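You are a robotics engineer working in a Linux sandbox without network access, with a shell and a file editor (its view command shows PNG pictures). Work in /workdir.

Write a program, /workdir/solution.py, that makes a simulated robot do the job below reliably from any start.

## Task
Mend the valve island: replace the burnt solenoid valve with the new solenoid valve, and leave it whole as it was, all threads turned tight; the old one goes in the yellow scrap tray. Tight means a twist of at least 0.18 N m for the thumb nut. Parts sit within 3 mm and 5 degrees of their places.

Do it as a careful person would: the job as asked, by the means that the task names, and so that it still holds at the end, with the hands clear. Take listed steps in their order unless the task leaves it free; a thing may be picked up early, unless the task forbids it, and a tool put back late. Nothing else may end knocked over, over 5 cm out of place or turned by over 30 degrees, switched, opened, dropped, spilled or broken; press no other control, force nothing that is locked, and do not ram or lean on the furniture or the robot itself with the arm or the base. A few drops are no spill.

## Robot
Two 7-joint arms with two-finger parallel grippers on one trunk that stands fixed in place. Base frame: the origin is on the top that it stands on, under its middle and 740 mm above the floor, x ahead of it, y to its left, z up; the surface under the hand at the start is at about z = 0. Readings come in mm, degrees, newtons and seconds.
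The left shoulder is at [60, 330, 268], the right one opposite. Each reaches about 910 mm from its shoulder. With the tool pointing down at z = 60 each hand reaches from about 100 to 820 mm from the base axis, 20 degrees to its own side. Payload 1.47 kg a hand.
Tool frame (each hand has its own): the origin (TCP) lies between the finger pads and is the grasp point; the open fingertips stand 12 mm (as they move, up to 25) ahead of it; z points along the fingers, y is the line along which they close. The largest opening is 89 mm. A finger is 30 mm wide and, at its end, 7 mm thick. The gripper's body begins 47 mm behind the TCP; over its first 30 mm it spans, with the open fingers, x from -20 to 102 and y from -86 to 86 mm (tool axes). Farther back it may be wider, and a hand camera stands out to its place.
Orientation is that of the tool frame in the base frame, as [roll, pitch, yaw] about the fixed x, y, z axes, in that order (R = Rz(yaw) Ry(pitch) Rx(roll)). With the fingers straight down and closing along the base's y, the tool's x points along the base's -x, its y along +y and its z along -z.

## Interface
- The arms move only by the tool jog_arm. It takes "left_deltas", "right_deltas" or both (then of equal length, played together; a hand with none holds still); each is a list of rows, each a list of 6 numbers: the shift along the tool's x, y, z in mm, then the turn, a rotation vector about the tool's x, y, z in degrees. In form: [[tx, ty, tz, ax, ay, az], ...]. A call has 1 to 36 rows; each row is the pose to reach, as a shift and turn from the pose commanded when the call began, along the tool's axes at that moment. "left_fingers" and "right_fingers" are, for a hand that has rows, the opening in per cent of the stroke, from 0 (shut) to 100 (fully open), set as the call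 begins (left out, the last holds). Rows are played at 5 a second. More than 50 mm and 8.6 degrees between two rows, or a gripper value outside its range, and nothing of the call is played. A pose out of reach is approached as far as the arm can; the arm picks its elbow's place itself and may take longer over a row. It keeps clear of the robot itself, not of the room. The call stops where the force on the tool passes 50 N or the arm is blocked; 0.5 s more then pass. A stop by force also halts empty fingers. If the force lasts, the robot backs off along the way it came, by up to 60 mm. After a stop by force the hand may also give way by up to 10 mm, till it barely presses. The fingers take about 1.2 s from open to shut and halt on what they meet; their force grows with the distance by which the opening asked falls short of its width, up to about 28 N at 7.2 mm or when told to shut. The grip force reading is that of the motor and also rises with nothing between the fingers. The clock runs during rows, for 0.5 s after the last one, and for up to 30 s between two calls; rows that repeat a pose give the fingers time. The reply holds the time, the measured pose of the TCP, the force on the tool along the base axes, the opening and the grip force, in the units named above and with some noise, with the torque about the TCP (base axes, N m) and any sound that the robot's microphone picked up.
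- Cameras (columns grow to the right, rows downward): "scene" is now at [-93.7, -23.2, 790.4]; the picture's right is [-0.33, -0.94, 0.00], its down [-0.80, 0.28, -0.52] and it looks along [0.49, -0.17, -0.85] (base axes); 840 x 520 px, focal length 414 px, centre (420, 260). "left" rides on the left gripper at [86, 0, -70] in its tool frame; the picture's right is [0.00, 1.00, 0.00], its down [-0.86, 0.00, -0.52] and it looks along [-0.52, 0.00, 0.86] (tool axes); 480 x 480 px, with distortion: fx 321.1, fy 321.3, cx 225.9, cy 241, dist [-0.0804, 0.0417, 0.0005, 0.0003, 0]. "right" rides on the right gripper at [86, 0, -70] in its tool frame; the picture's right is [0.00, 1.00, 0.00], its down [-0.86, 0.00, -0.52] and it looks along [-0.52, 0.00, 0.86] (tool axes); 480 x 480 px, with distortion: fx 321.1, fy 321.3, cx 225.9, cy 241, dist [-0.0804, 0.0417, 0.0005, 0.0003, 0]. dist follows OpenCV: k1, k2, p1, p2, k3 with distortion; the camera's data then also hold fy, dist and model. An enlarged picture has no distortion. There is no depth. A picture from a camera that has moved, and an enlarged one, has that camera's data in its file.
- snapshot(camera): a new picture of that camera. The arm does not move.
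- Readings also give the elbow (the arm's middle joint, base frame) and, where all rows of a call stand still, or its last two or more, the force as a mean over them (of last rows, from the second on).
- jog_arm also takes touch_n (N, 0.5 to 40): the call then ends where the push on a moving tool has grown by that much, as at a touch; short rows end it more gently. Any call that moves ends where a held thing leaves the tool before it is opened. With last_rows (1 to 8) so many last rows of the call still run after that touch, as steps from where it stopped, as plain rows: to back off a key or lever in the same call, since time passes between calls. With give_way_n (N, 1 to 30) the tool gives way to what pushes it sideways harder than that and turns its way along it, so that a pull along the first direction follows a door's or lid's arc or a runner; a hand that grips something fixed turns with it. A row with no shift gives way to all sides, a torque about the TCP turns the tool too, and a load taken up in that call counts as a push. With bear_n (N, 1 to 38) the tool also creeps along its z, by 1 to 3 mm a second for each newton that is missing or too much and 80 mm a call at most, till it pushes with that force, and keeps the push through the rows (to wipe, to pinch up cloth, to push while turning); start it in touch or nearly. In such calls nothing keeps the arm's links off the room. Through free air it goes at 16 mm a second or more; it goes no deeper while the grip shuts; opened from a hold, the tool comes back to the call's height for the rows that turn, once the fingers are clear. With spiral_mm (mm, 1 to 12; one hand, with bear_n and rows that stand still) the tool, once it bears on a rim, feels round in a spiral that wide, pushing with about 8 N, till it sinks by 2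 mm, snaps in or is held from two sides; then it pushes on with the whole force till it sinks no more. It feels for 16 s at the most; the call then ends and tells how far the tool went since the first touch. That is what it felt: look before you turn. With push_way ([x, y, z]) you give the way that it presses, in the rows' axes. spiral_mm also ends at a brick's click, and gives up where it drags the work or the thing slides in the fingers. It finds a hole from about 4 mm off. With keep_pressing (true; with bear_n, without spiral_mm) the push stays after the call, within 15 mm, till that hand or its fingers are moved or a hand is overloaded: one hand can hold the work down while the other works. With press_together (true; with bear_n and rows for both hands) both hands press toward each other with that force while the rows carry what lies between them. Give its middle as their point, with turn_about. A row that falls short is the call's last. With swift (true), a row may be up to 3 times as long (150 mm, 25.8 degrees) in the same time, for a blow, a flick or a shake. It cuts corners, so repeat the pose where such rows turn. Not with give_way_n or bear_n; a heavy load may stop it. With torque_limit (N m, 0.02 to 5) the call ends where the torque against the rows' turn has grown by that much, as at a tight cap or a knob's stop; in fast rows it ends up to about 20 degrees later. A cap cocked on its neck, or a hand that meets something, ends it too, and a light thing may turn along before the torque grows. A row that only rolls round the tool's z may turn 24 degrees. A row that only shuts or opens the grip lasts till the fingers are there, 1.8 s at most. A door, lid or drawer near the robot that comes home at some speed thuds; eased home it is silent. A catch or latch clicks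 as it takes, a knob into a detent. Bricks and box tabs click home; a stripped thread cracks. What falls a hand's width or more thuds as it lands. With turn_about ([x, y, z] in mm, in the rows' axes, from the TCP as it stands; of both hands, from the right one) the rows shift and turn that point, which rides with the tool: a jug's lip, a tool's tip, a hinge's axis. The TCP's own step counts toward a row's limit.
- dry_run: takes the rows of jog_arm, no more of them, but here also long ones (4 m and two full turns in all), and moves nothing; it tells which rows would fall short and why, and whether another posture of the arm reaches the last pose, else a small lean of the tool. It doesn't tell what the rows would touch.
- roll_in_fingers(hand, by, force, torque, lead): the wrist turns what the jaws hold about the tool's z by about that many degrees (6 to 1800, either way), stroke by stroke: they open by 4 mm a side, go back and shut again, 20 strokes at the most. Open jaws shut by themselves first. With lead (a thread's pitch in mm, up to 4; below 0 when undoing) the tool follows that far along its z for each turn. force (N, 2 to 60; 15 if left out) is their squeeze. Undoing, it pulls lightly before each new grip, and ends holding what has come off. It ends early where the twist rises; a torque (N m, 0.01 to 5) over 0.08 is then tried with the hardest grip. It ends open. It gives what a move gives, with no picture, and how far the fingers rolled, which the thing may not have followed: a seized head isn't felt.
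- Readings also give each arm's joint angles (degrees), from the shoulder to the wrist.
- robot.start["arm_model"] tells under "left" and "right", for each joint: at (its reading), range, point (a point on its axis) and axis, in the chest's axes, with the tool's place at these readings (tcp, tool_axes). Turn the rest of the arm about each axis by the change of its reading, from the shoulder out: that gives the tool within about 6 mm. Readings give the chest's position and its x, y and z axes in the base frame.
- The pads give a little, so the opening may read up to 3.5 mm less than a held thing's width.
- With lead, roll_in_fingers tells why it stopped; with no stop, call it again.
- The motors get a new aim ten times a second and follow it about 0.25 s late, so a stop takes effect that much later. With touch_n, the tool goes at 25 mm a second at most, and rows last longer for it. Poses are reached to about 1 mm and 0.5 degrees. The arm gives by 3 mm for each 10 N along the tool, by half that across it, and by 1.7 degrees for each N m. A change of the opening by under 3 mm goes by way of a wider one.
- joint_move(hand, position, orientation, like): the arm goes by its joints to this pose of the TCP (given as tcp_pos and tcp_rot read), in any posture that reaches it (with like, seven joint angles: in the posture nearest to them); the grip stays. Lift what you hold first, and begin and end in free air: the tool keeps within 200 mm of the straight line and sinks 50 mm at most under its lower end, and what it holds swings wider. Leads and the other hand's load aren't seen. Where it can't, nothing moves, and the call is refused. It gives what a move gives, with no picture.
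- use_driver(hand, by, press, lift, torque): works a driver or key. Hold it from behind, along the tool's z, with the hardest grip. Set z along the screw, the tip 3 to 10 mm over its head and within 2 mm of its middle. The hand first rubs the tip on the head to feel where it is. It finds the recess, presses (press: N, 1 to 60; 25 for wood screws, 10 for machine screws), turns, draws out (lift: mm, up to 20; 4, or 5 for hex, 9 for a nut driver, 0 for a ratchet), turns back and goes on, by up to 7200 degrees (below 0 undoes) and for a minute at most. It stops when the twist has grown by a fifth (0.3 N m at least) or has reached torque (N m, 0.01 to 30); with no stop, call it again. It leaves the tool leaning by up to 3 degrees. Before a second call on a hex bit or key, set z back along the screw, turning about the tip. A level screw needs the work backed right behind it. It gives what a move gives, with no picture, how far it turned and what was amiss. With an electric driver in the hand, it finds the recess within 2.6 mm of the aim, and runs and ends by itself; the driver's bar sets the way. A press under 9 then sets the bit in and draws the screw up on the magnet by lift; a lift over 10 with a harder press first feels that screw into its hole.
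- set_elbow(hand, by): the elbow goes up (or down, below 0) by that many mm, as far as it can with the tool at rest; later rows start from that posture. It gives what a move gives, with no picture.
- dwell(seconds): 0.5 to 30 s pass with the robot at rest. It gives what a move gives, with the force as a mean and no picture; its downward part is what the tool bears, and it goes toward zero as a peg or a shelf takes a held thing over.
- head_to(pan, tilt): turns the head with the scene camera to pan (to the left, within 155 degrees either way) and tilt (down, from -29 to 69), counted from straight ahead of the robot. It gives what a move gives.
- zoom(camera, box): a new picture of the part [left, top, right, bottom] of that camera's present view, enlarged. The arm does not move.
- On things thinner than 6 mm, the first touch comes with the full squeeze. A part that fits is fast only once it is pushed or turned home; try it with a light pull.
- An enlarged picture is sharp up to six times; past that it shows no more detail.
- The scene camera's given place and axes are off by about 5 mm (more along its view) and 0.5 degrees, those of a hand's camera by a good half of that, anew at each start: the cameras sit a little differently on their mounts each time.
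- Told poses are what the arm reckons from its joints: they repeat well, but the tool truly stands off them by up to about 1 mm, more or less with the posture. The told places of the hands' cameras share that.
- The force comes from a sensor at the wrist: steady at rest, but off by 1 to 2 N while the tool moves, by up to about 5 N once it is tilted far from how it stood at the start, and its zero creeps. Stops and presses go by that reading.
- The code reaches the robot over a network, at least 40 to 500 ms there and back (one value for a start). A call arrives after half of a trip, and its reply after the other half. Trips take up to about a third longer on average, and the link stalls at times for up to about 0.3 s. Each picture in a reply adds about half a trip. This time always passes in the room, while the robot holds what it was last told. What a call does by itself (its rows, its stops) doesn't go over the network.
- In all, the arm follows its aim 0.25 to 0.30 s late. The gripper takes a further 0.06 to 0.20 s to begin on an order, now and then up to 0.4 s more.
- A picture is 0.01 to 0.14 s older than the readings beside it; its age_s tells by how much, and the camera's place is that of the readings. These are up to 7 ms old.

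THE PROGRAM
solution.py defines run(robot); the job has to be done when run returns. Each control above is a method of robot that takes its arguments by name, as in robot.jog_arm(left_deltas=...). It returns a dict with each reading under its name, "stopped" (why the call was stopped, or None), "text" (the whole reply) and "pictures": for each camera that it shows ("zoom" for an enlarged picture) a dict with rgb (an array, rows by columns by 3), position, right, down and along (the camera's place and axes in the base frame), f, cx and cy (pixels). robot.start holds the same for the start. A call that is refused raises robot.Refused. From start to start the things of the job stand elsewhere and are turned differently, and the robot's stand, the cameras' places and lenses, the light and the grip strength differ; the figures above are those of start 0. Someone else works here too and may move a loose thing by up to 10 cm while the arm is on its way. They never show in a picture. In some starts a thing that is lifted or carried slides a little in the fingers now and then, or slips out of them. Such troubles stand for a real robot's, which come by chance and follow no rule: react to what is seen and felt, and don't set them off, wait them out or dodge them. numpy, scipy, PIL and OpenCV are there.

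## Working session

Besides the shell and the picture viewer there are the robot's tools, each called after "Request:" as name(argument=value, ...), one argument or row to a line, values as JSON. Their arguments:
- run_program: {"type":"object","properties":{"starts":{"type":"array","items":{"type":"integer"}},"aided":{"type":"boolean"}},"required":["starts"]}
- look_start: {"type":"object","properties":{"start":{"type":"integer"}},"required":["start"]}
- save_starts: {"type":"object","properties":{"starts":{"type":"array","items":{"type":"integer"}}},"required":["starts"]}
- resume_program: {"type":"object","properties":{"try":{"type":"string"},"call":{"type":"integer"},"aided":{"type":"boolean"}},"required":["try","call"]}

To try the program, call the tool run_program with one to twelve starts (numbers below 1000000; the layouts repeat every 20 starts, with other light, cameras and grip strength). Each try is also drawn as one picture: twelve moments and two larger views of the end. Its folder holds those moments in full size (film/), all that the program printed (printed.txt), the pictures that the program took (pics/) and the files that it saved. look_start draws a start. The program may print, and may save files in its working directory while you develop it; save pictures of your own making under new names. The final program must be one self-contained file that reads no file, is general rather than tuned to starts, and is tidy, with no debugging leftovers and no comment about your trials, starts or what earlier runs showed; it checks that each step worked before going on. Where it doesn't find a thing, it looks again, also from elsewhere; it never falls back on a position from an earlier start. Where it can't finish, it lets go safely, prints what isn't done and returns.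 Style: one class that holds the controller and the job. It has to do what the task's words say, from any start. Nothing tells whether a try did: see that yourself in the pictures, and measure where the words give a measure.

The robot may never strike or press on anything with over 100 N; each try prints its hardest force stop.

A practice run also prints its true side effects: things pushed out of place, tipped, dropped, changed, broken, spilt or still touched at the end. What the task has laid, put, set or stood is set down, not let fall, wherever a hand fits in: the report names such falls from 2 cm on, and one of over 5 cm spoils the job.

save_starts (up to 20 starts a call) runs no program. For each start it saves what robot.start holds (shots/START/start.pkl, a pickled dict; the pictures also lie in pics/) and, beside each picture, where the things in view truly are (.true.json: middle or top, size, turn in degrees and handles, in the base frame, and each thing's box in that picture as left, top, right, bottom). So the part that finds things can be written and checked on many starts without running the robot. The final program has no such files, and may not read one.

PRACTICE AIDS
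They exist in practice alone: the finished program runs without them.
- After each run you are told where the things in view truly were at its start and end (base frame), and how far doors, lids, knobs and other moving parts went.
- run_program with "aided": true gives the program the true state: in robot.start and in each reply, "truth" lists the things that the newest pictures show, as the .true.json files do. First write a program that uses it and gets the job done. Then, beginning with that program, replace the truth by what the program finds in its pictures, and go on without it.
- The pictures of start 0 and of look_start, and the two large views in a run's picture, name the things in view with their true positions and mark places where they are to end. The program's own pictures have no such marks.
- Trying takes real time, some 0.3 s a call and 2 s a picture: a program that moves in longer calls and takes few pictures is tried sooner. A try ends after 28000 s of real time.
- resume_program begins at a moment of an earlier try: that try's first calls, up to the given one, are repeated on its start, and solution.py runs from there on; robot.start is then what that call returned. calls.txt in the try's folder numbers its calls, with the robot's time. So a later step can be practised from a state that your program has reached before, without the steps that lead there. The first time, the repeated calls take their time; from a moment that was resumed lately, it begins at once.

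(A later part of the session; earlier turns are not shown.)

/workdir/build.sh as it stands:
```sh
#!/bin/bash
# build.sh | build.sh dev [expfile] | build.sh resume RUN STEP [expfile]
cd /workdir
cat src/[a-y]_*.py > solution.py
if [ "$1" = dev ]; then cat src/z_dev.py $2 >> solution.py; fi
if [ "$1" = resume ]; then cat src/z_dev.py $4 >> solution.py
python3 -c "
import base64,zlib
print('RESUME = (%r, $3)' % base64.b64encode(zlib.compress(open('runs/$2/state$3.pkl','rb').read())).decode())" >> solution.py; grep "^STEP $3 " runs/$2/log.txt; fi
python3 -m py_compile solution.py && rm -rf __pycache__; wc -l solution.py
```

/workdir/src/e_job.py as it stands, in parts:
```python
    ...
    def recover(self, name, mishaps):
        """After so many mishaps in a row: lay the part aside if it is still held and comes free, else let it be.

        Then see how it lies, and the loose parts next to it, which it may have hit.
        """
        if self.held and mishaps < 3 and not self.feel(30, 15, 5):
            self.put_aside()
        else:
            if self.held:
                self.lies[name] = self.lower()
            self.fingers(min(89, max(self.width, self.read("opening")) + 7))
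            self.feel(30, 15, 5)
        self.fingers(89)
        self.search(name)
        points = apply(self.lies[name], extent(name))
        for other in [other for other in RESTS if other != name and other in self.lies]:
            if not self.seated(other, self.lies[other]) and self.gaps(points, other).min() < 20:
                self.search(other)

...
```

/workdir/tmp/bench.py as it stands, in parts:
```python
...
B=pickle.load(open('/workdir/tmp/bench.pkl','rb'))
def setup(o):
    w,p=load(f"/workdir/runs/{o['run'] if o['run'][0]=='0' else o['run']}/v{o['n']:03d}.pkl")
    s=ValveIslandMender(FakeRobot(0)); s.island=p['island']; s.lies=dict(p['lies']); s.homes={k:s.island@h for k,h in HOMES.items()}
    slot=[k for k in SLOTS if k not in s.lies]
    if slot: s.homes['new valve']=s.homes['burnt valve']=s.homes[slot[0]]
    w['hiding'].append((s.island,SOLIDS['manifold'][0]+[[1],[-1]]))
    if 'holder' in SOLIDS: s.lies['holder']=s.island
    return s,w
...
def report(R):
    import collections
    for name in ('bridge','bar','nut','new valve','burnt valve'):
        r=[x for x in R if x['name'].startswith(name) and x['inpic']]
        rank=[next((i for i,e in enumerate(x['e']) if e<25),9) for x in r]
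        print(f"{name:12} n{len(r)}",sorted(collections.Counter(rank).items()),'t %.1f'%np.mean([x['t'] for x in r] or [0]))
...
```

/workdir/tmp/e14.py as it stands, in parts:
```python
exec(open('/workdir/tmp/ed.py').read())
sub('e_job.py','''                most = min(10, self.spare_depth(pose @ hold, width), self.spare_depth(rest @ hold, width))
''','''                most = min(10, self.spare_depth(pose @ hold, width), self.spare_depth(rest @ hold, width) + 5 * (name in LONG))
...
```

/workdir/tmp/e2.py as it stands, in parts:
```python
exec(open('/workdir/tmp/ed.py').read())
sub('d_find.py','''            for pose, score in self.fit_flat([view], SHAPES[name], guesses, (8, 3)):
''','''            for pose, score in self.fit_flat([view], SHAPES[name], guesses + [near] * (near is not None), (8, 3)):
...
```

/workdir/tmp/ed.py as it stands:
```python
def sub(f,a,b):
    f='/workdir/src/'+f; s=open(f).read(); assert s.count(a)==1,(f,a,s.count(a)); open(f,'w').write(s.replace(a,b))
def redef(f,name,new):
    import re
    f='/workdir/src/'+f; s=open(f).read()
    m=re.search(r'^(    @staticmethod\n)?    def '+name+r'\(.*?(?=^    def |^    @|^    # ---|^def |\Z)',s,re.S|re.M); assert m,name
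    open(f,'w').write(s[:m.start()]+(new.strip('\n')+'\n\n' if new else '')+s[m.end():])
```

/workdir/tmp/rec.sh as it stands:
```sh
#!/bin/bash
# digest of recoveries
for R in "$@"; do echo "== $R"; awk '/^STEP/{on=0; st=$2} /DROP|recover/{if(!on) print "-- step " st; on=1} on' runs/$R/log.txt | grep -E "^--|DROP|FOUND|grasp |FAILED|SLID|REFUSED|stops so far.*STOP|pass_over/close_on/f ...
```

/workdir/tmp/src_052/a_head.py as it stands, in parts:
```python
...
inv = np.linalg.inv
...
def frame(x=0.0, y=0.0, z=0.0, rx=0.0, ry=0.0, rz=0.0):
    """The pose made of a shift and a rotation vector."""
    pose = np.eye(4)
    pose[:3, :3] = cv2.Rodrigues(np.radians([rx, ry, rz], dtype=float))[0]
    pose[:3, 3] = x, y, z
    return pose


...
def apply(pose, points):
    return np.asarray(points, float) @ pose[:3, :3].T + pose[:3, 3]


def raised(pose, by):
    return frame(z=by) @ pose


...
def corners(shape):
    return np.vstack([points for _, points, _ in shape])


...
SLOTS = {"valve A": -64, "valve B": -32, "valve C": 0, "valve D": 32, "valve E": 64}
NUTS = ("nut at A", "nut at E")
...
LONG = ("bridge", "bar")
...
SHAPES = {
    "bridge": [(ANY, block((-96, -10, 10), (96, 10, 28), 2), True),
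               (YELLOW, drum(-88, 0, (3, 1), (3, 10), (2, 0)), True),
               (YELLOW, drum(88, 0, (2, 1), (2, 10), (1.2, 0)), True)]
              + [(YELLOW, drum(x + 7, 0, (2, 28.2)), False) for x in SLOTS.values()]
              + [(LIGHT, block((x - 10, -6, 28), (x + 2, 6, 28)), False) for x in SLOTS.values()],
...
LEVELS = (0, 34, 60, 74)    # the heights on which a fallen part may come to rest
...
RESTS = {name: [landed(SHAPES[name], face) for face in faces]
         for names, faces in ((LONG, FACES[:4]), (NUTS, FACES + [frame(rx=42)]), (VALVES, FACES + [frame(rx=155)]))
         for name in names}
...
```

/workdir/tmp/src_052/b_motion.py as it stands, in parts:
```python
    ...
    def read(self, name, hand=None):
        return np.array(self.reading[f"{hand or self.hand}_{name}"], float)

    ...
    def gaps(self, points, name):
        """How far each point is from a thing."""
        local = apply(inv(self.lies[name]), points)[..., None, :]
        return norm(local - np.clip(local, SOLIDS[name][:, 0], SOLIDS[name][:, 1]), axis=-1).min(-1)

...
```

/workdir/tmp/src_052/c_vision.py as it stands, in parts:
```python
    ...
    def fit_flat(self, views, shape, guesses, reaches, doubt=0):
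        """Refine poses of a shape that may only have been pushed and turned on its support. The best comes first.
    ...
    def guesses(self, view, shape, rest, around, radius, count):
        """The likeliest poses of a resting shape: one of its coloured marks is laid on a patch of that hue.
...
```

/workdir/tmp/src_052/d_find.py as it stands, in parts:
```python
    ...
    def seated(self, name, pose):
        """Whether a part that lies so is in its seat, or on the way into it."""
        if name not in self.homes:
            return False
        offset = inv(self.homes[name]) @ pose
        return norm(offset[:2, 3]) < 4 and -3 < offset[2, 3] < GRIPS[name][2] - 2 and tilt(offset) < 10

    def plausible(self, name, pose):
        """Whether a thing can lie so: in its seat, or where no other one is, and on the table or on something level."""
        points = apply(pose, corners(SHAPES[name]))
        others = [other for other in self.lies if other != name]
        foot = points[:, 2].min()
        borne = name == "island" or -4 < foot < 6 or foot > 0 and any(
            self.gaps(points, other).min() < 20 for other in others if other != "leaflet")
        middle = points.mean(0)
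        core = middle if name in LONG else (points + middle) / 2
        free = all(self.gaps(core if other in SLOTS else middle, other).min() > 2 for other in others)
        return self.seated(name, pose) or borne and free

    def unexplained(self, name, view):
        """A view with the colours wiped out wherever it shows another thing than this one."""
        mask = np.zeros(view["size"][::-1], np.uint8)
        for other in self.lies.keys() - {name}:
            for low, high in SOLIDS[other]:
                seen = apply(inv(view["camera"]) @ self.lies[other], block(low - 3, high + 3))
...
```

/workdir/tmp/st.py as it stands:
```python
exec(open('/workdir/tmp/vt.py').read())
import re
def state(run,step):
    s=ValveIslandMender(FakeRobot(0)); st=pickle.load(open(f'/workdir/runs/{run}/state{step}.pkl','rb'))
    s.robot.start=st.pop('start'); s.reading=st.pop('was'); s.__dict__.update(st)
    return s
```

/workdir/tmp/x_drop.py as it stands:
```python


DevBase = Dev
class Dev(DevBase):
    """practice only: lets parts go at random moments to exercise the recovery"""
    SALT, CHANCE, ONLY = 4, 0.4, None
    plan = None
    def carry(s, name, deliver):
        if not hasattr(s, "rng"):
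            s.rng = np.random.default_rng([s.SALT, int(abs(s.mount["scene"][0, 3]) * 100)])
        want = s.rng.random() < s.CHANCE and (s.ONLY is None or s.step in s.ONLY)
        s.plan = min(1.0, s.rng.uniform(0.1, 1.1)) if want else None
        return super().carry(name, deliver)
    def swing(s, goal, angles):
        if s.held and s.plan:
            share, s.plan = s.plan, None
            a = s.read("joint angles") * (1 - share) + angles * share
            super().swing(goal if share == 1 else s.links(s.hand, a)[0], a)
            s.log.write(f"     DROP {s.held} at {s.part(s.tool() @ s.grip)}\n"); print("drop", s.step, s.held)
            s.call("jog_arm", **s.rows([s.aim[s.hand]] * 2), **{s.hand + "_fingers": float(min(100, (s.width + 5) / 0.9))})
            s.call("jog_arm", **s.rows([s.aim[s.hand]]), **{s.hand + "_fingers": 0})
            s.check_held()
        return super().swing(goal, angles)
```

```bash
cd /workdir; for s in 502 511 501; do W=150 tmp/rec.sh 053_start$s | grep -vE "ident3|REFUSED"; grep -E "left the tool" runs/053_start$s/log.txt | sed -E 's/\[ +/[/g; s/  +/ /g' | cut -c1-150; done; awk '/DROP/{p=1} p' runs/053_start508/log.txt | grep -E "ident|DROP|FOUND|FAILED" | sed -E 's/\[ +/[/g; s/  +/ /g; s/ d\[[^]]*\]//' | cut -c1-150 | head -30; grep -A12 DROP runs/053_start508/log.txt | grep "^#" | cut -c1-100
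```

```text
== 053_start502
-- step 8
 DROP bar at [209.5 -150.6 65.7] z[-0. -1. 0.07]
 FOUND bar [208.4 -138.1 0. ] z[0. 0. 1.]
 grasp bar right hold[0. 0. 34.5] z[0. -0. -1.] w12 gap22 fit True
 regard bar SLID [0.94 0. 1.26 -0. 0.27 0. ]
-- step 11
 DROP bridge at [99.4 -90.3 24.5] z[-0. 0. 1.]
 FOUND bridge [98.3 -89.8 0. ] z[0. 0. 1.]
 grasp bridge right hold[0. 0. 38.5] z[0. -0. -1.] w20 gap22 fit True
== 053_start511
-- step 8
 DROP bar at [190.5 -159.7 66. ] z[-0. -1. 0.07]
 FOUND bar [189.7 -153.4 9.6] z[-0. 0.98 -0.21]
 grasp bar right hold[55. -19.2 3. ] z[0. 1. 0.] w6 gap21 fit False
 regard bar SLID [0.45 0. 3.23 -0. -2.04 0. ]
#170 t425 rearrange/hand_over/pass_over/close_on/fingers l {'fingers': 0} [-12.9 10.2 141.9] h73.0 t39.9 F[1.4 -2.4 0.8] Tz-0.23 op15.9 
 regard bar SLID [1.82 0. 0.01 -0. -4.34 -0. ]
#184 t454 rearrange/put_aside/hand_over/pass_over/close_on/fingers r {'fingers': 0} [38.6 95.6 144. ] h-14.6 t19.5 F[-0.4 -0. 0.2] Tz0.02 op15.9 
 FOUND bar [220.9 -159.4 0. ] z[0. 0. 1.]
 grasp bar right hold[0. 0. 34.5] z[0. -0. -1.] w12 gap22 fit True
 FOUND bar [221. -156.5 0. ] z[0. 0. 1.]
 grasp bar right hold[0. 0. 34.5] z[0. -0. -1.] w12 gap22 fit True
-- step 11
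 DROP bridge at [182.4 -54. 411.5] z[-0. 0. 1.]
 FOUND bridge [168.5 -22.9 10. ] z[0.97 0.24 0. ]
 FOUND nut at E [219.8 22. 0. ] z[0. 0. 1.]
 grasp bridge right hold[-72. 16.2 14. ] z[0. -1. 0.] w28 gap22 fit False
#315 t737 rearrange/hand_over/pass_over/close_on/fingers l {'fingers': 0} [-16.5 11.5 156.1] h-104.8 t40.1 F[0.1 -1.3 0.2] Tz0.03 op20.0 
#327 t765 rearrange/put_aside/hand_over/pass_over/close_on/fingers r {'fingers': 0} [61.7 17.2 162.1] h-44.6 t15.3 F[0.3 -0.4 0.5] Tz0.03 op20.0 
 FOUND bridge [121.1 -99.6 0. ] z[0. 0. 1.]
 grasp bridge right hold[0. 0. 38.5] z[0. -0. -1.] w20 gap22 fit True
== 053_start501
-- step 8
 DROP bar at [90.1 -160.2 66.1] z[-0. -1. 0.07]
 FOUND bar [88.7 -130. 8. ] z[0. 1. 0.]
 FOUND bridge [-0.5 -89.7 -0. ] z[0. 0. 1.]
 grasp bar right hold[55. -18.3 3. ] z[0. 1. -0.] w6 gap22 fit False
#181 t372 rearrange/hand_over/pass_over/close_on/fingers l {'fingers': 0} [-193.8 113.1 146.8] h15.2 t40.1 F[0.2 0.1 2.3] Tz-0.03 op16.0 
#191 t388 rearrange/put_aside/hand_over/pass_over/close_on/fingers r {'fingers': 0} [-61.2 94.1 153.7] h-15.0 t15.4 F[0.4 2.5 -0.2] Tz-0.13 op16.0 
 regard bar SLID [-6.65 -0. 3.58 0. 2.92 0. ]
 FOUND bar [136.3 -129.9 0. ] z[0. 0. 1.]
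 grasp bar right hold[0. 0. 34.5] z[0. -0. -1.] w12 gap22 fit True
-- step 11
 DROP bridge at [0.3 -89.9 24.4] z[0. 0. 1.]
 FOUND bridge [0.6 -89.5 -0. ] z[0. 0. 1.]
 grasp bridge right hold[0. 0. 38.5] z[0. -0. -1.] w20 gap22 fit True
 DROP bar at [208.9 -161. 65.6] x[1. -0. -0.] z[-0. -1. 0.07]
 ident1 bar 0.51 at [209. -108.4 0. ] x[-1. -0.09 0. ] z[0. 0. 1.] err[1.9 -1.8 4. ] truetilt97
 ident3 bar 0.37 at [190.2 -94.6 33.2] x[0.99 0.08 -0.07] z[0.08 -0.99 0.13] err[-16. 1.2 27.6] truetilt97
 ident1 bar 0.50 at [206. -109.1 0. ] x[-1. -0.09 0. ] z[0. 0. 1.] err[-1.1 -2.6 4. ] truetilt97
 ident3 bar 0.38 at [189.8 -94.5 33.9] x[0.99 0.08 -0.08] z[0.09 -0.99 0.12] err[-16.4 1.2 28.2] truetilt97
 ident1 bar 0.44 at [208.8 -107.6 0. ] x[-1. -0.09 0. ] z[0. 0. 1.] err[1.7 -1.1 4. ] truetilt97
 ident1 bar 0.45 at [208.5 -110.4 0. ] x[-0.99 -0.16 0. ] z[0. 0. 1.] err[1.4 -3.9 4. ] truetilt97
 ident1 bar 0.37 at [197.1 -40.7 60.3] x[-0.91 0.39 0.12] z[-0.06 0.17 -0.98] err[-10.7 67.8 42.5] truetilt97
 ident1 bar 0.31 at [215.1 243.9 22. ] x[0.96 0.27 0. ] z[0. -0. -1.] err[8. 350.5 4. ] truetilt97
 ident1 bar 0.71 at [185.8 -100.7 39.5] x[0.98 0.09 -0.16] z[0.09 -1. -0.04] err[-20.4 -5. 32. ] truetilt97
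 ident3 bar 0.38 at [209. -105.8 0. ] x[1. 0.09 0. ] z[0. 0. 1.] err[1.9 0.8 4. ] truetilt97
 ident1 bar 0.05 at [210. -153.7 0. ] x[1. -0.04 0. ] z[0. 0. 1.] err[2.9 -47.1 4. ] truetilt97
 ident1 bar 0.31 at [164. 4.8 63.4] x[-0.84 0.54 -0.02] z[-0.04 -0.11 -0.99] err[-43.6 110.2 45.5] truetilt97
 ident1 bar 0.32 at [237.6 212.8 8. ] x[0.98 0.2 0. ] z[0.2 -0.98 0. ] err[32.7 308.6 1. ] truetilt97
 ident1 bar 0.36 at [8.9 10.3 75.9] x[0.97 -0.02 -0.23] z[0.23 -0.09 0.97] err[-195.8 115.9 79.5] truetilt97
 ident1 bar 0.38 at [77.5 234.8 22. ] x[0.94 -0.35 0. ] z[-0. -0. -1.] err[-129.6 341.4 4. ] truetilt97
 ident1 bar 0.47 at [216.7 -106.7 42.2] x[-0.99 -0.09 -0.07] z[0.07 0.03 -1. ] err[10.3 0.2 24.3] truetilt97
 ident3 bar 0.40 at [192.9 -93.2 28.9] x[1. 0.08 -0.01] z[0.08 -0.96 0.25] err[-13.4 2.8 24.7] truetilt97
 ident1 bar 0.05 at [212.2 -147.7 0. ] x[0.99 -0.13 0. ] z[0. 0. 1.] err[5. -41.1 4. ] truetilt97
 ident1 bar 0.50 at [177.6 -115.6 55.8] x[-0.99 -0.09 0.07] z[-0.06 -0.1 -0.99] err[-30.2 -10.1 37.8] truetilt97
 ident3 bar 0.43 at [192.6 -102.9 47.2] x[-1. -0.09 -0. ] z[0.01 -0.03 -1. ] err[-14.4 3.4 29.2] truetilt97
 ident1 bar 0.50 at [178.4 -109.8 54.8] x[1. 0.08 0.01] z[-0.01 0.17 -0.98] err[-28.8 -1.4 37. ] truetilt97
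 ident3 bar 0.42 at [194.3 -102.3 47. ] x[-1. -0.09 -0. ] z[0.01 -0.05 -1. ] err[-12.7 3.8 29. ] truetilt97
 ident1 bar 0.33 at [189. -107.5 41.3] x[-1. 0.03 0.02] z[0.03 1. -0.03] err[-17.7 10. 34. ] truetilt97
 ident1 bar 0.39 at [18.8 5.4 109. ] x[0.14 -0.99 0.03] z[-0.22 -0.06 -0.97] err[-190.7 111.4 91.3] truetilt97
 ident1 bar 0.39 at [22.9 -3.7 97.7] x[-0.41 0.89 -0.2 ] z[0.07 -0.19 -0.98] err[-183.4 100.8 79.9] truetilt97
 ident1 bar 0.34 at [150. 425.4 22. ] x[0.9 -0.44 0. ] z[-0. -0. -1.] err[-57.1 532. 4. ] truetilt97
 ident1 bar 0.47 at [199.5 -114.6 0. ] x[1. -0.05 0. ] z[0. 0. 1.] err[-7.6 -8. 4. ] truetilt97
 ident3 bar 0.35 at [208.5 -105.4 0. ] x[1. 0.09 0. ] z[0. 0. 1.] err[1.4 1.2 4. ] truetilt97
 ident1 bar 0.00 at [209.1 -161.2 0. ] x[1. 0. 0.] z[0. 0. 1.] err[2. -54.6 4. ] truetilt97
#144 t297 topple/fingers r {'fingers': 22.89} [ 208.5 -195.2   68.1] h-0.1 t86.0 F[ 0.1 -0.1  0.2] T
#145 t299 topple/move r  [ 208.9 -245.1   72.1] h-0.1 t85.9 F[ 0.1 -0.1  0.2] Tz0.03 op20.3 
#146 t300 topple/move r  [ 208.8 -245.3  131.9] h-0.1 t85.9 F[ 0.4 -0.1  0.1] Tz0.05 op20.3 
#147 t301 topple/recover/fingers r {'fingers': 31.0} [ 208.9 -245.4  131.8] h-0.1 t85.9 F[ 0.3 -0.  
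#148 t303 topple/recover/feel r {'touch_n': 15} [ 209.1 -275.8  134.1] h-0.1 t85.9 F[0.2 0.1 0.1] Tz
#149 t305 topple/recover/fingers r {'fingers': 99.56} [ 209.1 -275.6  134.1] h-0.1 t85.9 F[ 0.1 -0.1
#150 t308 topple/recover/search/viewpoints/reach/swing r  [ 177.1 -184.5  226. ] h36.1 t9.7 F[ 0.5 -
#151 topple/recover/search/recognise/look right [0, 0, 480, 480]
#152 topple/recover/search/recognise/look right [25, 0, 352, 327]
```

```bash
cd /workdir && cat tmp/pv.py; ls runs/053_start508/v15*.pkl; python3 tmp/pv.py 053_start508 152 154 156 158
```

```text
# pv.py RUN n n n ... : montage of recorded views (overlay if there is one)
import sys,os
exec(open('/workdir/tmp/vt.py').read())
run=sys.argv[1]; ims=[]
for n in sys.argv[2:]:
    if ':' in n: run,n=n.split(':')
    f=f'/workdir/runs/{run}/f{int(n):03d}.jpg'
    if os.path.exists(f): im=cv2.imread(f)
    else:
        p=pickle.load(open(f'/workdir/runs/{run}/v{int(n):03d}.pkl','rb')); im=cv2.imdecode(p['rgb'],1)[:,:,::-1].copy(); cv2.putText(im,n,(5,20),0,.6,(0,0,255),2)
    k=480/max(im.shape[:2]); ims.append(cv2.resize(im,None,fx=k,fy=k,interpolation=cv2.INTER_AREA))
sheet(ims,min(4,len(ims)),float(os.environ.get('S',.8)))
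runs/053_start508/v151.pkl
runs/053_start508/v152.pkl
runs/053_start508/v154.pkl
runs/053_start508/v156.pkl
runs/053_start508/v158.pkl
```

View /workdir/tmp/a.png

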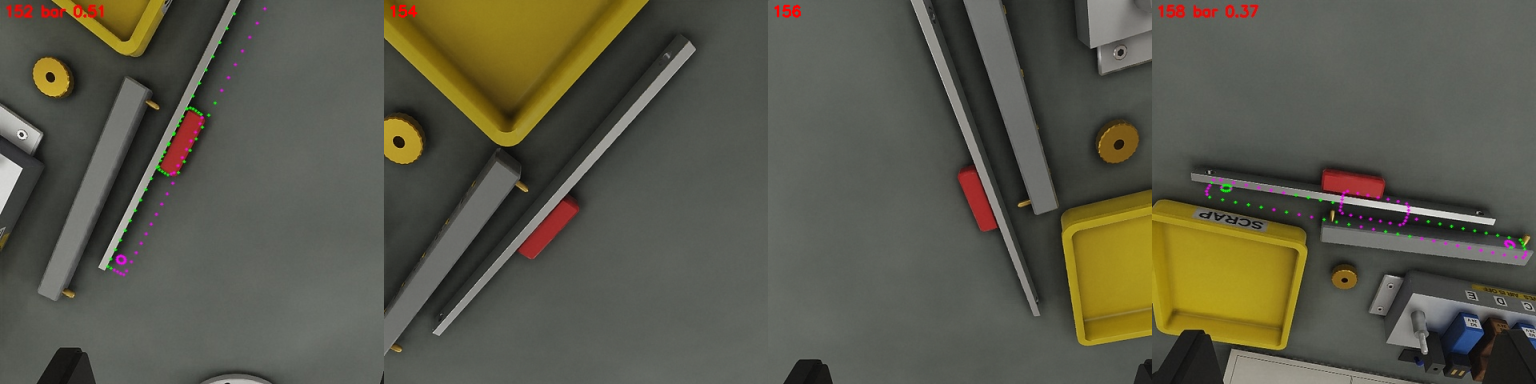

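```bash
cd /workdir && cat tmp/vt.py | head -40; sed -n '/def guesses/,/^    def [a-z]*(/p' src/c_vision.py | head -60
```

```text
import sys,pickle,time,glob,json,os
exec(''.join(open('/workdir/src/'+f).read() for f in sorted(os.listdir('/workdir/src')) if f[0] in 'abcdefg'))
np.set_printoptions(precision=2,suppress=True,linewidth=200)
class FakeRobot:
    Refused=KeyError
    def __init__(s,n): s.start=pickle.load(open(f'/workdir/shots/{n}/start.pkl','rb'))
v=ValveIslandMender(FakeRobot(0))
def load(path,mount=None):
    p=pickle.load(open(path,'rb'))
    if p['rgb'].ndim<3: p['rgb']=cv2.imdecode(p['rgb'],1)
    if p.get('tool') is None:
        v.note_camera('scene',p)
        if p.get('mount') is not None and p['mount'][2,3]>300: v.mount['scene']=p['mount']
        w=v.make_view(p,'scene'); w['rgb']=p['rgb']; return w,p
    T=p['tool']; v.tool=lambda h=None:T; v.hand='right'; v.reading['right_opening']=p['opening']
    v.mount['right']=p['mount'] if mount is None else mount
    w=v.make_view(p,'right'); w['rgb']=p['rgb']; w['tool']=T; return w,p
def draw(w,shape,pose,txt='',im=None,tol=.64):
    im=w['rgb'][:,:,::-1].copy() if im is None else im
    if pose is not None:
        e=v.edges(w,shape,pose,tol/.64*1.2); px=v.project(w,apply(inv(w['camera'])@pose,e['places']))
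        for q,c,m in zip(px,e['clear'],e['miss']): cv2.circle(im,(int(q[0]*16),int(q[1]*16)),20,(0,255,0) if c>.5 and abs(m)<tol else (255,0,255),-1,cv2.LINE_AA,4)
    cv2.putText(im,txt,(5,20),0,.6,(0,0,255),2); return im
def sheet(ims,cols,sc=1,out='/workdir/tmp/a.png'):
    h=max(i.shape[0] for i in ims); w=max(i.shape[1] for i in ims)
    ims=[cv2.copyMakeBorder(i,0,h-i.shape[0],0,w-i.shape[1],0) for i in ims]
    while len(ims)%cols: ims.append(ims[0]*0)
    m=np.vstack([np.hstack(ims[i:i+cols]) for i in range(0,len(ims),cols)])
    cv2.imwrite(out,cv2.resize(m,None,fx=sc,fy=sc,interpolation=cv2.INTER_AREA))
def truth(n):
    th={}
    for c in ('scene','left','right'):
        for t in json.load(open(f'/workdir/shots/{n}/pics/000_{c}.true.json'))['things']: th[t['name']]=t
    return th
    def guesses(self, view, shape, rest, around, radius, count):
        """The likeliest poses of a resting shape: one of its coloured marks is laid on a patch of that hue.

        It is turned about that mark till the other marks show their hues, and a plain body its long sides.
        """
        shape = moved(shape, rest)
        foot = corners(shape)[:, 2].min()
        marks = [(hue, points) for hue, points, _ in shape if hue != ANY and points[:, 2].mean() > foot + 4.5]
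        probes = []
        for hue, points in marks:
            middle = points.mean(0)
            spokes = (points - middle)[::max(1, len(points) // 12)]
            outside = spokes * [1, 1, 0] * (1 + 7 / np.maximum(norm(spokes[:, :2], axis=1, keepdims=True), 1))
            weight = np.sqrt(np.ptp(points, axis=0).max()) * (1.0 if hue <= BLUE else 0.3)
            probes.append((hue, middle + np.array([0.4 * spokes, 0.8 * spokes, outside]), weight))
        if shape[0][0] == ANY:
            low, high = shape[0][1].min(0), shape[0][1].max(0)
            rails = [np.linspace((low[0], y, high[2]), (high[0], y, high[2]), 12)
                     for y in (low[1] + 4, high[1] - 4, low[1] - 5, high[1] + 5)]
            probes.append((ANY, np.array(rails), 3.0))
        anchors = [(hue, points.mean(0), np.prod(np.sort(np.ptp(points, axis=0))[1:]))
                   for hue, points in marks if hue <= BLUE]
        turns = np.arange(0, 360, 1.5)
        spins = Rotation.from_euler("z", turns[:, None], degrees=True).as_matrix()
        ranked = []
        for hue, middle, size in anchors:
            for pixel, pixel_count in self.patches(view, hue) if size > max(size for *_, size in anchors) / 3 else []:
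                place = self.cast(view, pixel, middle[2])
                area = pixel_count * (apply(inv(view["camera"]), place)[2] / view["f"]) ** 2
                if not 0.15 < area / size < 3 or norm((place - around)[:2]) > radius + norm(middle[:2]):
                    continue
                origins = place - spins @ middle
                score = np.zeros(len(turns))
                for kind, spots, weight in probes:
                    spots = origins[:, None, None] + np.einsum("tij,knj->tkni", spins, spots)
                    pixels = self.project(view, apply(inv(view["camera"]), spots))
                    value = np.where(self.in_picture(view, pixels)[..., None], self.sample(view, pixels), 0.2)
                    if kind == ANY:
                        score += weight * np.tanh(norm(np.median(value[:, :2] - value[:, 2:], axis=2), axis=2) / 0.6).mean(1)
                    else:
                        value = np.clip(value[..., min(kind, LIGHT)] * (-1 if kind == DARK else 1), 0, 1)
                        score += weight * value.mean(2) @ [0.5, 0.5, -0.7]
                score[norm((origins - around)[:, :2], axis=1) > radius] = -1
                for _ in range(4):
                    best = score.argmax()
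                    if score[best] > 0:
                        ranked.append((score[best], frame(*origins[best], rz=turns[best]) @ rest))
                    score[np.abs(wrap(turns - turns[best])) < 25] = -1
        kept = []
        for _, pose in sorted(ranked, key=lambda entry: -entry[0]):
            if len(kept) < count and all(norm(unframe(inv(other) @ pose)) > 6 for other in kept):
                kept.append(pose)
        return kept
```

```bash
cd /workdir && cat tmp/bench3.py; sed -n '/def fit_flat/,/^    def [a-z]*(/p' src/c_vision.py | head -40
```

```text
# bench3.py TAG : identify() on all recorded examine views
exec(open('/workdir/tmp/bench.py').read().split("if __name__")[0])
TRUE = {"bridge": "contact bridge", "bar": "clamp bar", "new valve": "new solenoid valve", "burnt valve": "burnt solenoid valve", NUTS[0]: "thumb nut", NUTS[1]: "thumb nut"}
def vec(t): return np.array([float(x) for x in t.split()])
def cases():
    out=[]
    for f in sorted(glob.glob('/workdir/runs/0*/log.txt')):
        run=f.split('/')[-2]
        if int(run[:3])<26: continue
        L=open(f).read().split('\n'); looks=[]; g=None
        for i,l in enumerate(L):
            m=re.match(r'\s+ident1 (.*?) [\d.-]+ d\[.*?\] at \[(.*?)\] x\[(.*?)\] z\[(.*?)\]',l)
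            if m: g=m; looks=[]
            m=re.match(r'#(\d+) .*examine/look',l)
            if m: looks.append(int(m[1]))
            if l.strip().startswith('ident3') and g and len(looks)==3:
                name=g[1]
                nx=next((re.match(r'\s+FOUND (.*?) \[',x) for x in L[i:] if 'FOUND' in x),None)
                if name.startswith('nut'):
                    if not nx or not nx[1].startswith('nut'): continue
                    name=nx[1]
                out.append(dict(run=run,looks=looks,name=name,p=vec(g[2]),x=vec(g[3]),z=vec(g[4])))
    return out
def one3(o):
    ws=[]
    for n in o['looks']:
        s,w=setup(dict(run=o['run'],n=n)); ws.append(w)
        if os.environ.get('HIDE') and 'tray' in s.lies: w['hiding']+=[(s.lies['tray'],b+[[1],[-1]]) for b in SOLIDS['tray'][1:]]
    p=pickle.load(open(f"/workdir/runs/{o['run']}/v{n:03d}.pkl",'rb')); name=o['name']
    z=o['z']/norm(o['z']); x=o['x']-z*(o['x']@z); x/=norm(x); g=frame(*o['p']); g[:3,:3]=np.c_[x,np.cross(z,x),z]; g=s.island@g
    T=[t for t in p['truth'] or [] if t['name']==TRUE[name] and 'centre' in t]
    if not T: return None
    T=min(T,key=lambda t:norm(t['centre']-middle(name,g))); t=time.process_time()
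    pose,score=s.identify(name,ws,[raised(r,l) for l in LEVELS for r in RESTS[name]],g,1.0)
    return dict(o,there=norm((T['centre']-middle(name,g))[:2])<60,e=norm(middle(name,pose)-T['centre']),dt=abs(tilt(pose)-T['tilt']),score=score,tt=T['tilt'],t=time.process_time()-t,at=(inv(s.island)@pose)[:3,3].round())
def report3(R):
    R=[r for r in R if r]
    for r in R:
        good=r['e']<3 and r['dt']<10 and r['score']>LIKELY
        if r['there'] and not good or not r['there'] and r['score']>LIKELY: print(r['run'],r['looks'][0],r['name'],'there' if r['there'] else 'ABSENT',r['at'],f"e{r['e']:.1f} dt{r['dt']:.0f} tt{r['tt']} s{r['score']:.2f}")
    print(len(R),'cases',sum(r['there'] for r in R),'there; t %.1f'%np.mean([r['t'] for r in R]))
if __name__=='__main__':
    from multiprocessing import Pool
    C=cases(); seen=[]; K=[]
    for c in C:
        if not any(k['run']==c['run'] and k['name']==c['name'] and norm(k['p']-c['p'])<6 and k['z']@c['z']>.8 for k in K): K.append(c)
    print(len(C),len(K),flush=True)
    R=Pool(2).map(one3,K,1); pickle.dump(R,open(f'/workdir/tmp/bench3_{sys.argv[1]}.pkl','wb')); report3(R)
    def fit_flat(self, views, shape, guesses, reaches, doubt=0):
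        """Refine poses of a shape that may only have been pushed and turned on its support. The best comes first.

        doubt is by how much it may seem higher or lower, to a camera whose true place is not known.
        """
        fits = [self.fit_pose(views, shape, guess, frame(*guess[:3, 3]), (10, 10, doubt, 0, 0, 10), reaches)
                for guess in guesses]
        return sorted(fits, key=lambda fit: -fit[1])

    @staticmethod
    def levelled(view, pose, height):
```

```bash
cd /workdir && cat > tmp/t49.py <<'EOF'
exec(open('/workdir/tmp/bench3.py').read().split("def one3")[0])
run='053_start508'; ws=[]
for n in (154,156,158):
    s,w=setup(dict(run=run,n=n)); ws.append(w)
name='bar'; rests=[raised(r,l) for l in LEVELS for r in RESTS[name]]
g=s.island@frame(209,-108.4,0,rz=185)
def show(p): u=inv(s.island)@p; return f"{u[:3,3].round(1)} x{u[:3,0].round(2)} z{u[:3,2].round(2)}"
print('bridge',show(s.lies['bridge']))
for w in ws:
    for r in RESTS[name][1:3]:
        for q in s.guesses(w,SHAPES[name],r,g[:3,3],60,2):
            f=s.fit_flat(ws,SHAPES[name],[q],(10,5,2.5,1))[0]
            print(show(q),s.plausible(name,q),'->',show(f[0]),round(f[1],2),s.plausible(name,f[0]))
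EOF
python3 tmp/t49.py
```

```text
bridge [ 129.4 -100.7    0. ] x[1. 0. 0.] z[0. 0. 1.]
[208.4 -96.8   8. ] x[1.   0.05 0.  ] z[ 0.05 -1.    0.  ] False -> [206.8 -95.7   8. ] x[1.   0.09 0.  ] z[ 0.09 -1.    0.  ] 0.69 False
[ 209.9 -124.8    8. ] x[-1.   -0.05  0.  ] z[-0.05  1.    0.  ] True -> [ 207.6 -120.9    8. ] x[-1.    0.02  0.  ] z[0.02 1.   0.  ] 0.31 True
[208.4 -96.8   8. ] x[-1.   -0.05  0.  ] z[ 0.05 -1.    0.  ] False -> [206.8 -95.7   8. ] x[-1.   -0.09  0.  ] z[ 0.09 -1.    0.  ] 0.69 False
[ 209.9 -124.8    8. ] x[1.   0.05 0.  ] z[-0.05  1.    0.  ] True -> [ 207.6 -120.9    8. ] x[ 1.   -0.02  0.  ] z[0.02 1.   0.  ] 0.31 True
[204.3 -96.9   8. ] x[0.99 0.1  0.  ] z[ 0.1  -0.99  0.  ] False -> [206.8 -95.7   8. ] x[1.   0.09 0.  ] z[ 0.09 -1.    0.  ] 0.7 False
[ 207.2 -124.7    8. ] x[-0.99 -0.1   0.  ] z[-0.1   0.99  0.  ] True -> [ 208.4 -115.7    8. ] x[-0.99 -0.13  0.  ] z[-0.13  0.99  0.  ] 0.33 False
[204.3 -96.9   8. ] x[-0.99 -0.1   0.  ] z[ 0.1  -0.99  0.  ] False -> [206.8 -95.7   8. ] x[-1.   -0.09  0.  ] z[ 0.09 -1.    0.  ] 0.7 False
[ 207.2 -124.7    8. ] x[0.99 0.1  0.  ] z[-0.1   0.99  0.  ] True -> [ 208.4 -115.8    8. ] x[0.99 0.13 0.  ] z[-0.13  0.99  0.  ] 0.33 False
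[206.7 -96.    8. ] x[0.99 0.13 0.  ] z[ 0.13 -0.99  0.  ] False -> [206.8 -95.8   8. ] x[1.   0.09 0.  ] z[ 0.09 -1.    0.  ] 0.69 False
[ 209.9 -123.8    8. ] x[-0.99 -0.1   0.  ] z[-0.1   0.99  0.  ] True -> [ 208.4 -114.4    8. ] x[-0.99 -0.12  0.  ] z[-0.12  0.99  0.  ] 0.33 False
[206.7 -96.    8. ] x[-0.99 -0.13  0.  ] z[ 0.13 -0.99  0.  ] False -> [206.8 -95.8   8. ] x[-1.   -0.09  0.  ] z[ 0.09 -1.    0.  ] 0.68 False
[ 209.9 -123.8    8. ] x[0.99 0.1  0.  ] z[-0.1   0.99  0.  ] True -> [ 208.4 -114.4    8. ] x[0.99 0.12 0.  ] z[-0.12  0.99  0.  ] 0.34 False
```

```bash
cd /workdir && cat tmp/bench.py; ls -la tmp/bench*.pkl | tail
```

```text
# bench.py TAG : rank of the first good guess in each recorded search view
import os; os.environ['OMP_NUM_THREADS']=os.environ['OPENBLAS_NUM_THREADS']='1'
exec(open('/workdir/tmp/st.py').read())
cv2.setNumThreads(1)
B=pickle.load(open('/workdir/tmp/bench.pkl','rb'))
def setup(o):
    w,p=load(f"/workdir/runs/{o['run'] if o['run'][0]=='0' else o['run']}/v{o['n']:03d}.pkl")
    s=ValveIslandMender(FakeRobot(0)); s.island=p['island']; s.lies=dict(p['lies']); s.homes={k:s.island@h for k,h in HOMES.items()}
    slot=[k for k in SLOTS if k not in s.lies]
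    if slot: s.homes['new valve']=s.homes['burnt valve']=s.homes[slot[0]]
    w['hiding'].append((s.island,SOLIDS['manifold'][0]+[[1],[-1]]))
    if 'holder' in SOLIDS: s.lies['holder']=s.island
    return s,w
def middle(name,g):
    c=corners(SHAPES[name]); return apply(g,(c.min(0)+c.max(0))/2)
def one(o):
    s,w=setup(o); name=o['name']; near=s.lies.get(name); t=time.process_time()
    rests=[raised(r,l) for l in LEVELS for r in RESTS[name]]
    if hasattr(s,'shortlist'): G=s.shortlist(name,w,rests,near,[])
    else:
        gs=s.conjectures(name,w,rests,s.island[:3,3],1000,60)
        gs.sort(key=lambda g:norm((g-near)[:2,3])+1000*s.explained(name,w,g)); G=[]
        for g in gs:
            if len(G)<6 and all(norm((g-x)[:3,3])>35 for x in G): G.append(g)
    e=[norm((middle(name,g)-o['truth']['centre'])[:2]) for g in G]
    px=s.project(w,apply(inv(w['camera']),o['truth']['centre']))
    return dict(o,e=e,t=time.process_time()-t,inpic=bool(s.in_picture(w,px)))
def report(R):
    import collections
    for name in ('bridge','bar','nut','new valve','burnt valve'):
        r=[x for x in R if x['name'].startswith(name) and x['inpic']]
        rank=[next((i for i,e in enumerate(x['e']) if e<25),9) for x in r]
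        print(f"{name:12} n{len(r)}",sorted(collections.Counter(rank).items()),'t %.1f'%np.mean([x['t'] for x in r] or [0]))
if __name__=='__main__':
    from multiprocessing import Pool
    sel=[o for o in B if len(sys.argv)<3 or o['name'].startswith(tuple(sys.argv[2:]))]
    R=Pool(2).map(one,sel,1); pickle.dump(R,open(f'/workdir/tmp/bench_{sys.argv[1]}.pkl','wb')); report(R)
-rw-r--r-- 1 agent agent    81793 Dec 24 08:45 tmp/bench.pkl
-rw-r--r-- 1 agent agent    32518 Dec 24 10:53 tmp/bench3_new.pkl
-rw-r--r-- 1 agent agent   128566 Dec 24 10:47 tmp/bench3_old.pkl
-rw-r--r-- 1 agent agent 11225093 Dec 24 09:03 tmp/bench_c1.pkl
-rw-r--r-- 1 agent agent   137424 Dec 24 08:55 tmp/bench_old.pkl
```

```bash
cd /workdir && cat > tmp/e15.py <<'EOF'
exec(open('/workdir/tmp/ed.py').read())
redef('d_find.py','plausible','''
    def plausible(self, name, pose):
        """Whether a thing can lie so: in its seat, or on the table or something level, and where no other one is.

        A loose part may have been pushed off, so its place only counts against the nut's twin.
        """
        points = apply(pose, corners(SHAPES[name]))
        others = [other for other in self.lies if other != name]
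        foot = points[:, 2].min()
        borne = name == "island" or -4 < foot < 6 or foot > 0 and any(
            self.gaps(points, other).min() < 20 for other in others if other != "leaflet")
        middle = points.mean(0)
        core = middle if name in LONG else (points + middle) / 2
        free = all(self.gaps(core if other in SLOTS else middle, other).min() > 2 for other in others
                   if not self.loose(other) or {name, other} == set(NUTS))
        return self.seated(name, pose) or borne and free
''')
sub('d_find.py','''    def plausible(self, name, pose):''','''    def loose(self, name):
        return name in RESTS and name in self.lies and not self.seated(name, self.lies[name])

    def plausible(self, name, pose):''')
sub('e_job.py','''        for other in [other for other in RESTS if other != name and other in self.lies]:
            if not self.seated(other, self.lies[other]) and self.gaps(points, other).min() < 20:
''','''        for other in RESTS:
            if other != name and self.loose(other) and self.gaps(points, other).min() < 20:
''')
EOF
cat > tmp/b4.py <<'EOF'
exec(open('/workdir/tmp/bench.py').read().split("if __name__")[0])
if __name__=='__main__':
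    from multiprocessing import Pool
    sel=B[::3]
    R=Pool(2).map(one,sel,1); pickle.dump(R,open(f'/workdir/tmp/bench_{sys.argv[1]}.pkl','wb')); report(R)
EOF
time python3 tmp/b4.py pre; python3 tmp/e15.py; time python3 tmp/b4.py post
```

```text
bridge       n23 [(0, 21), (9, 2)] t 10.8
bar          n18 [(0, 18)] t 1.8
nut          n37 [(0, 37)] t 2.3
new valve    n20 [(0, 19), (9, 1)] t 3.9
burnt valve  n18 [(0, 15), (1, 2), (3, 1)] t 1.4
bridge       n23 [(0, 21), (9, 2)] t 10.6
bar          n18 [(0, 18)] t 1.5
nut          n37 [(0, 37)] t 2.3
new valve    n20 [(0, 19), (9, 1)] t 3.2
burnt valve  n18 [(0, 15), (1, 2), (2, 1)] t 1.3
real	4m9.874s
user	8m12.233s
sys	0m1.103s

real	3m59.120s
user	7m52.472s
sys	0m1.088s
```

```bash
cd /workdir; sed -i 's/if int(run\[:3\])<26: continue/if int(run[:3])<43: continue/' tmp/bench3.py; time timeout 560 python3 tmp/bench3.py post
```

```text
248 198
real	9m20.014s
user	0m0.579s
sys	0m0.127s
```

```bash
cd /workdir && pkill -f bench3.py; sed -i 's/R=Pool(2).map(one3,K,1)/K=[k for k in K if k["run"]!="053_start508" or k["looks"][0]==154][::-1][:150]; R=Pool(1).map(one3,K,1)/' tmp/bench3.py; (nohup python3 tmp/bench3.py post > tmp/bench3_post.txt 2>&1 &) ; sed -i 's/SALT, CHANCE, ONLY = 4, 0.4, None/SALT, CHANCE, ONLY = 5, 0.35, None/' tmp/x_drop.py; ./build.sh dev tmp/x_drop.py
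```

```text
1699 solution.py
```

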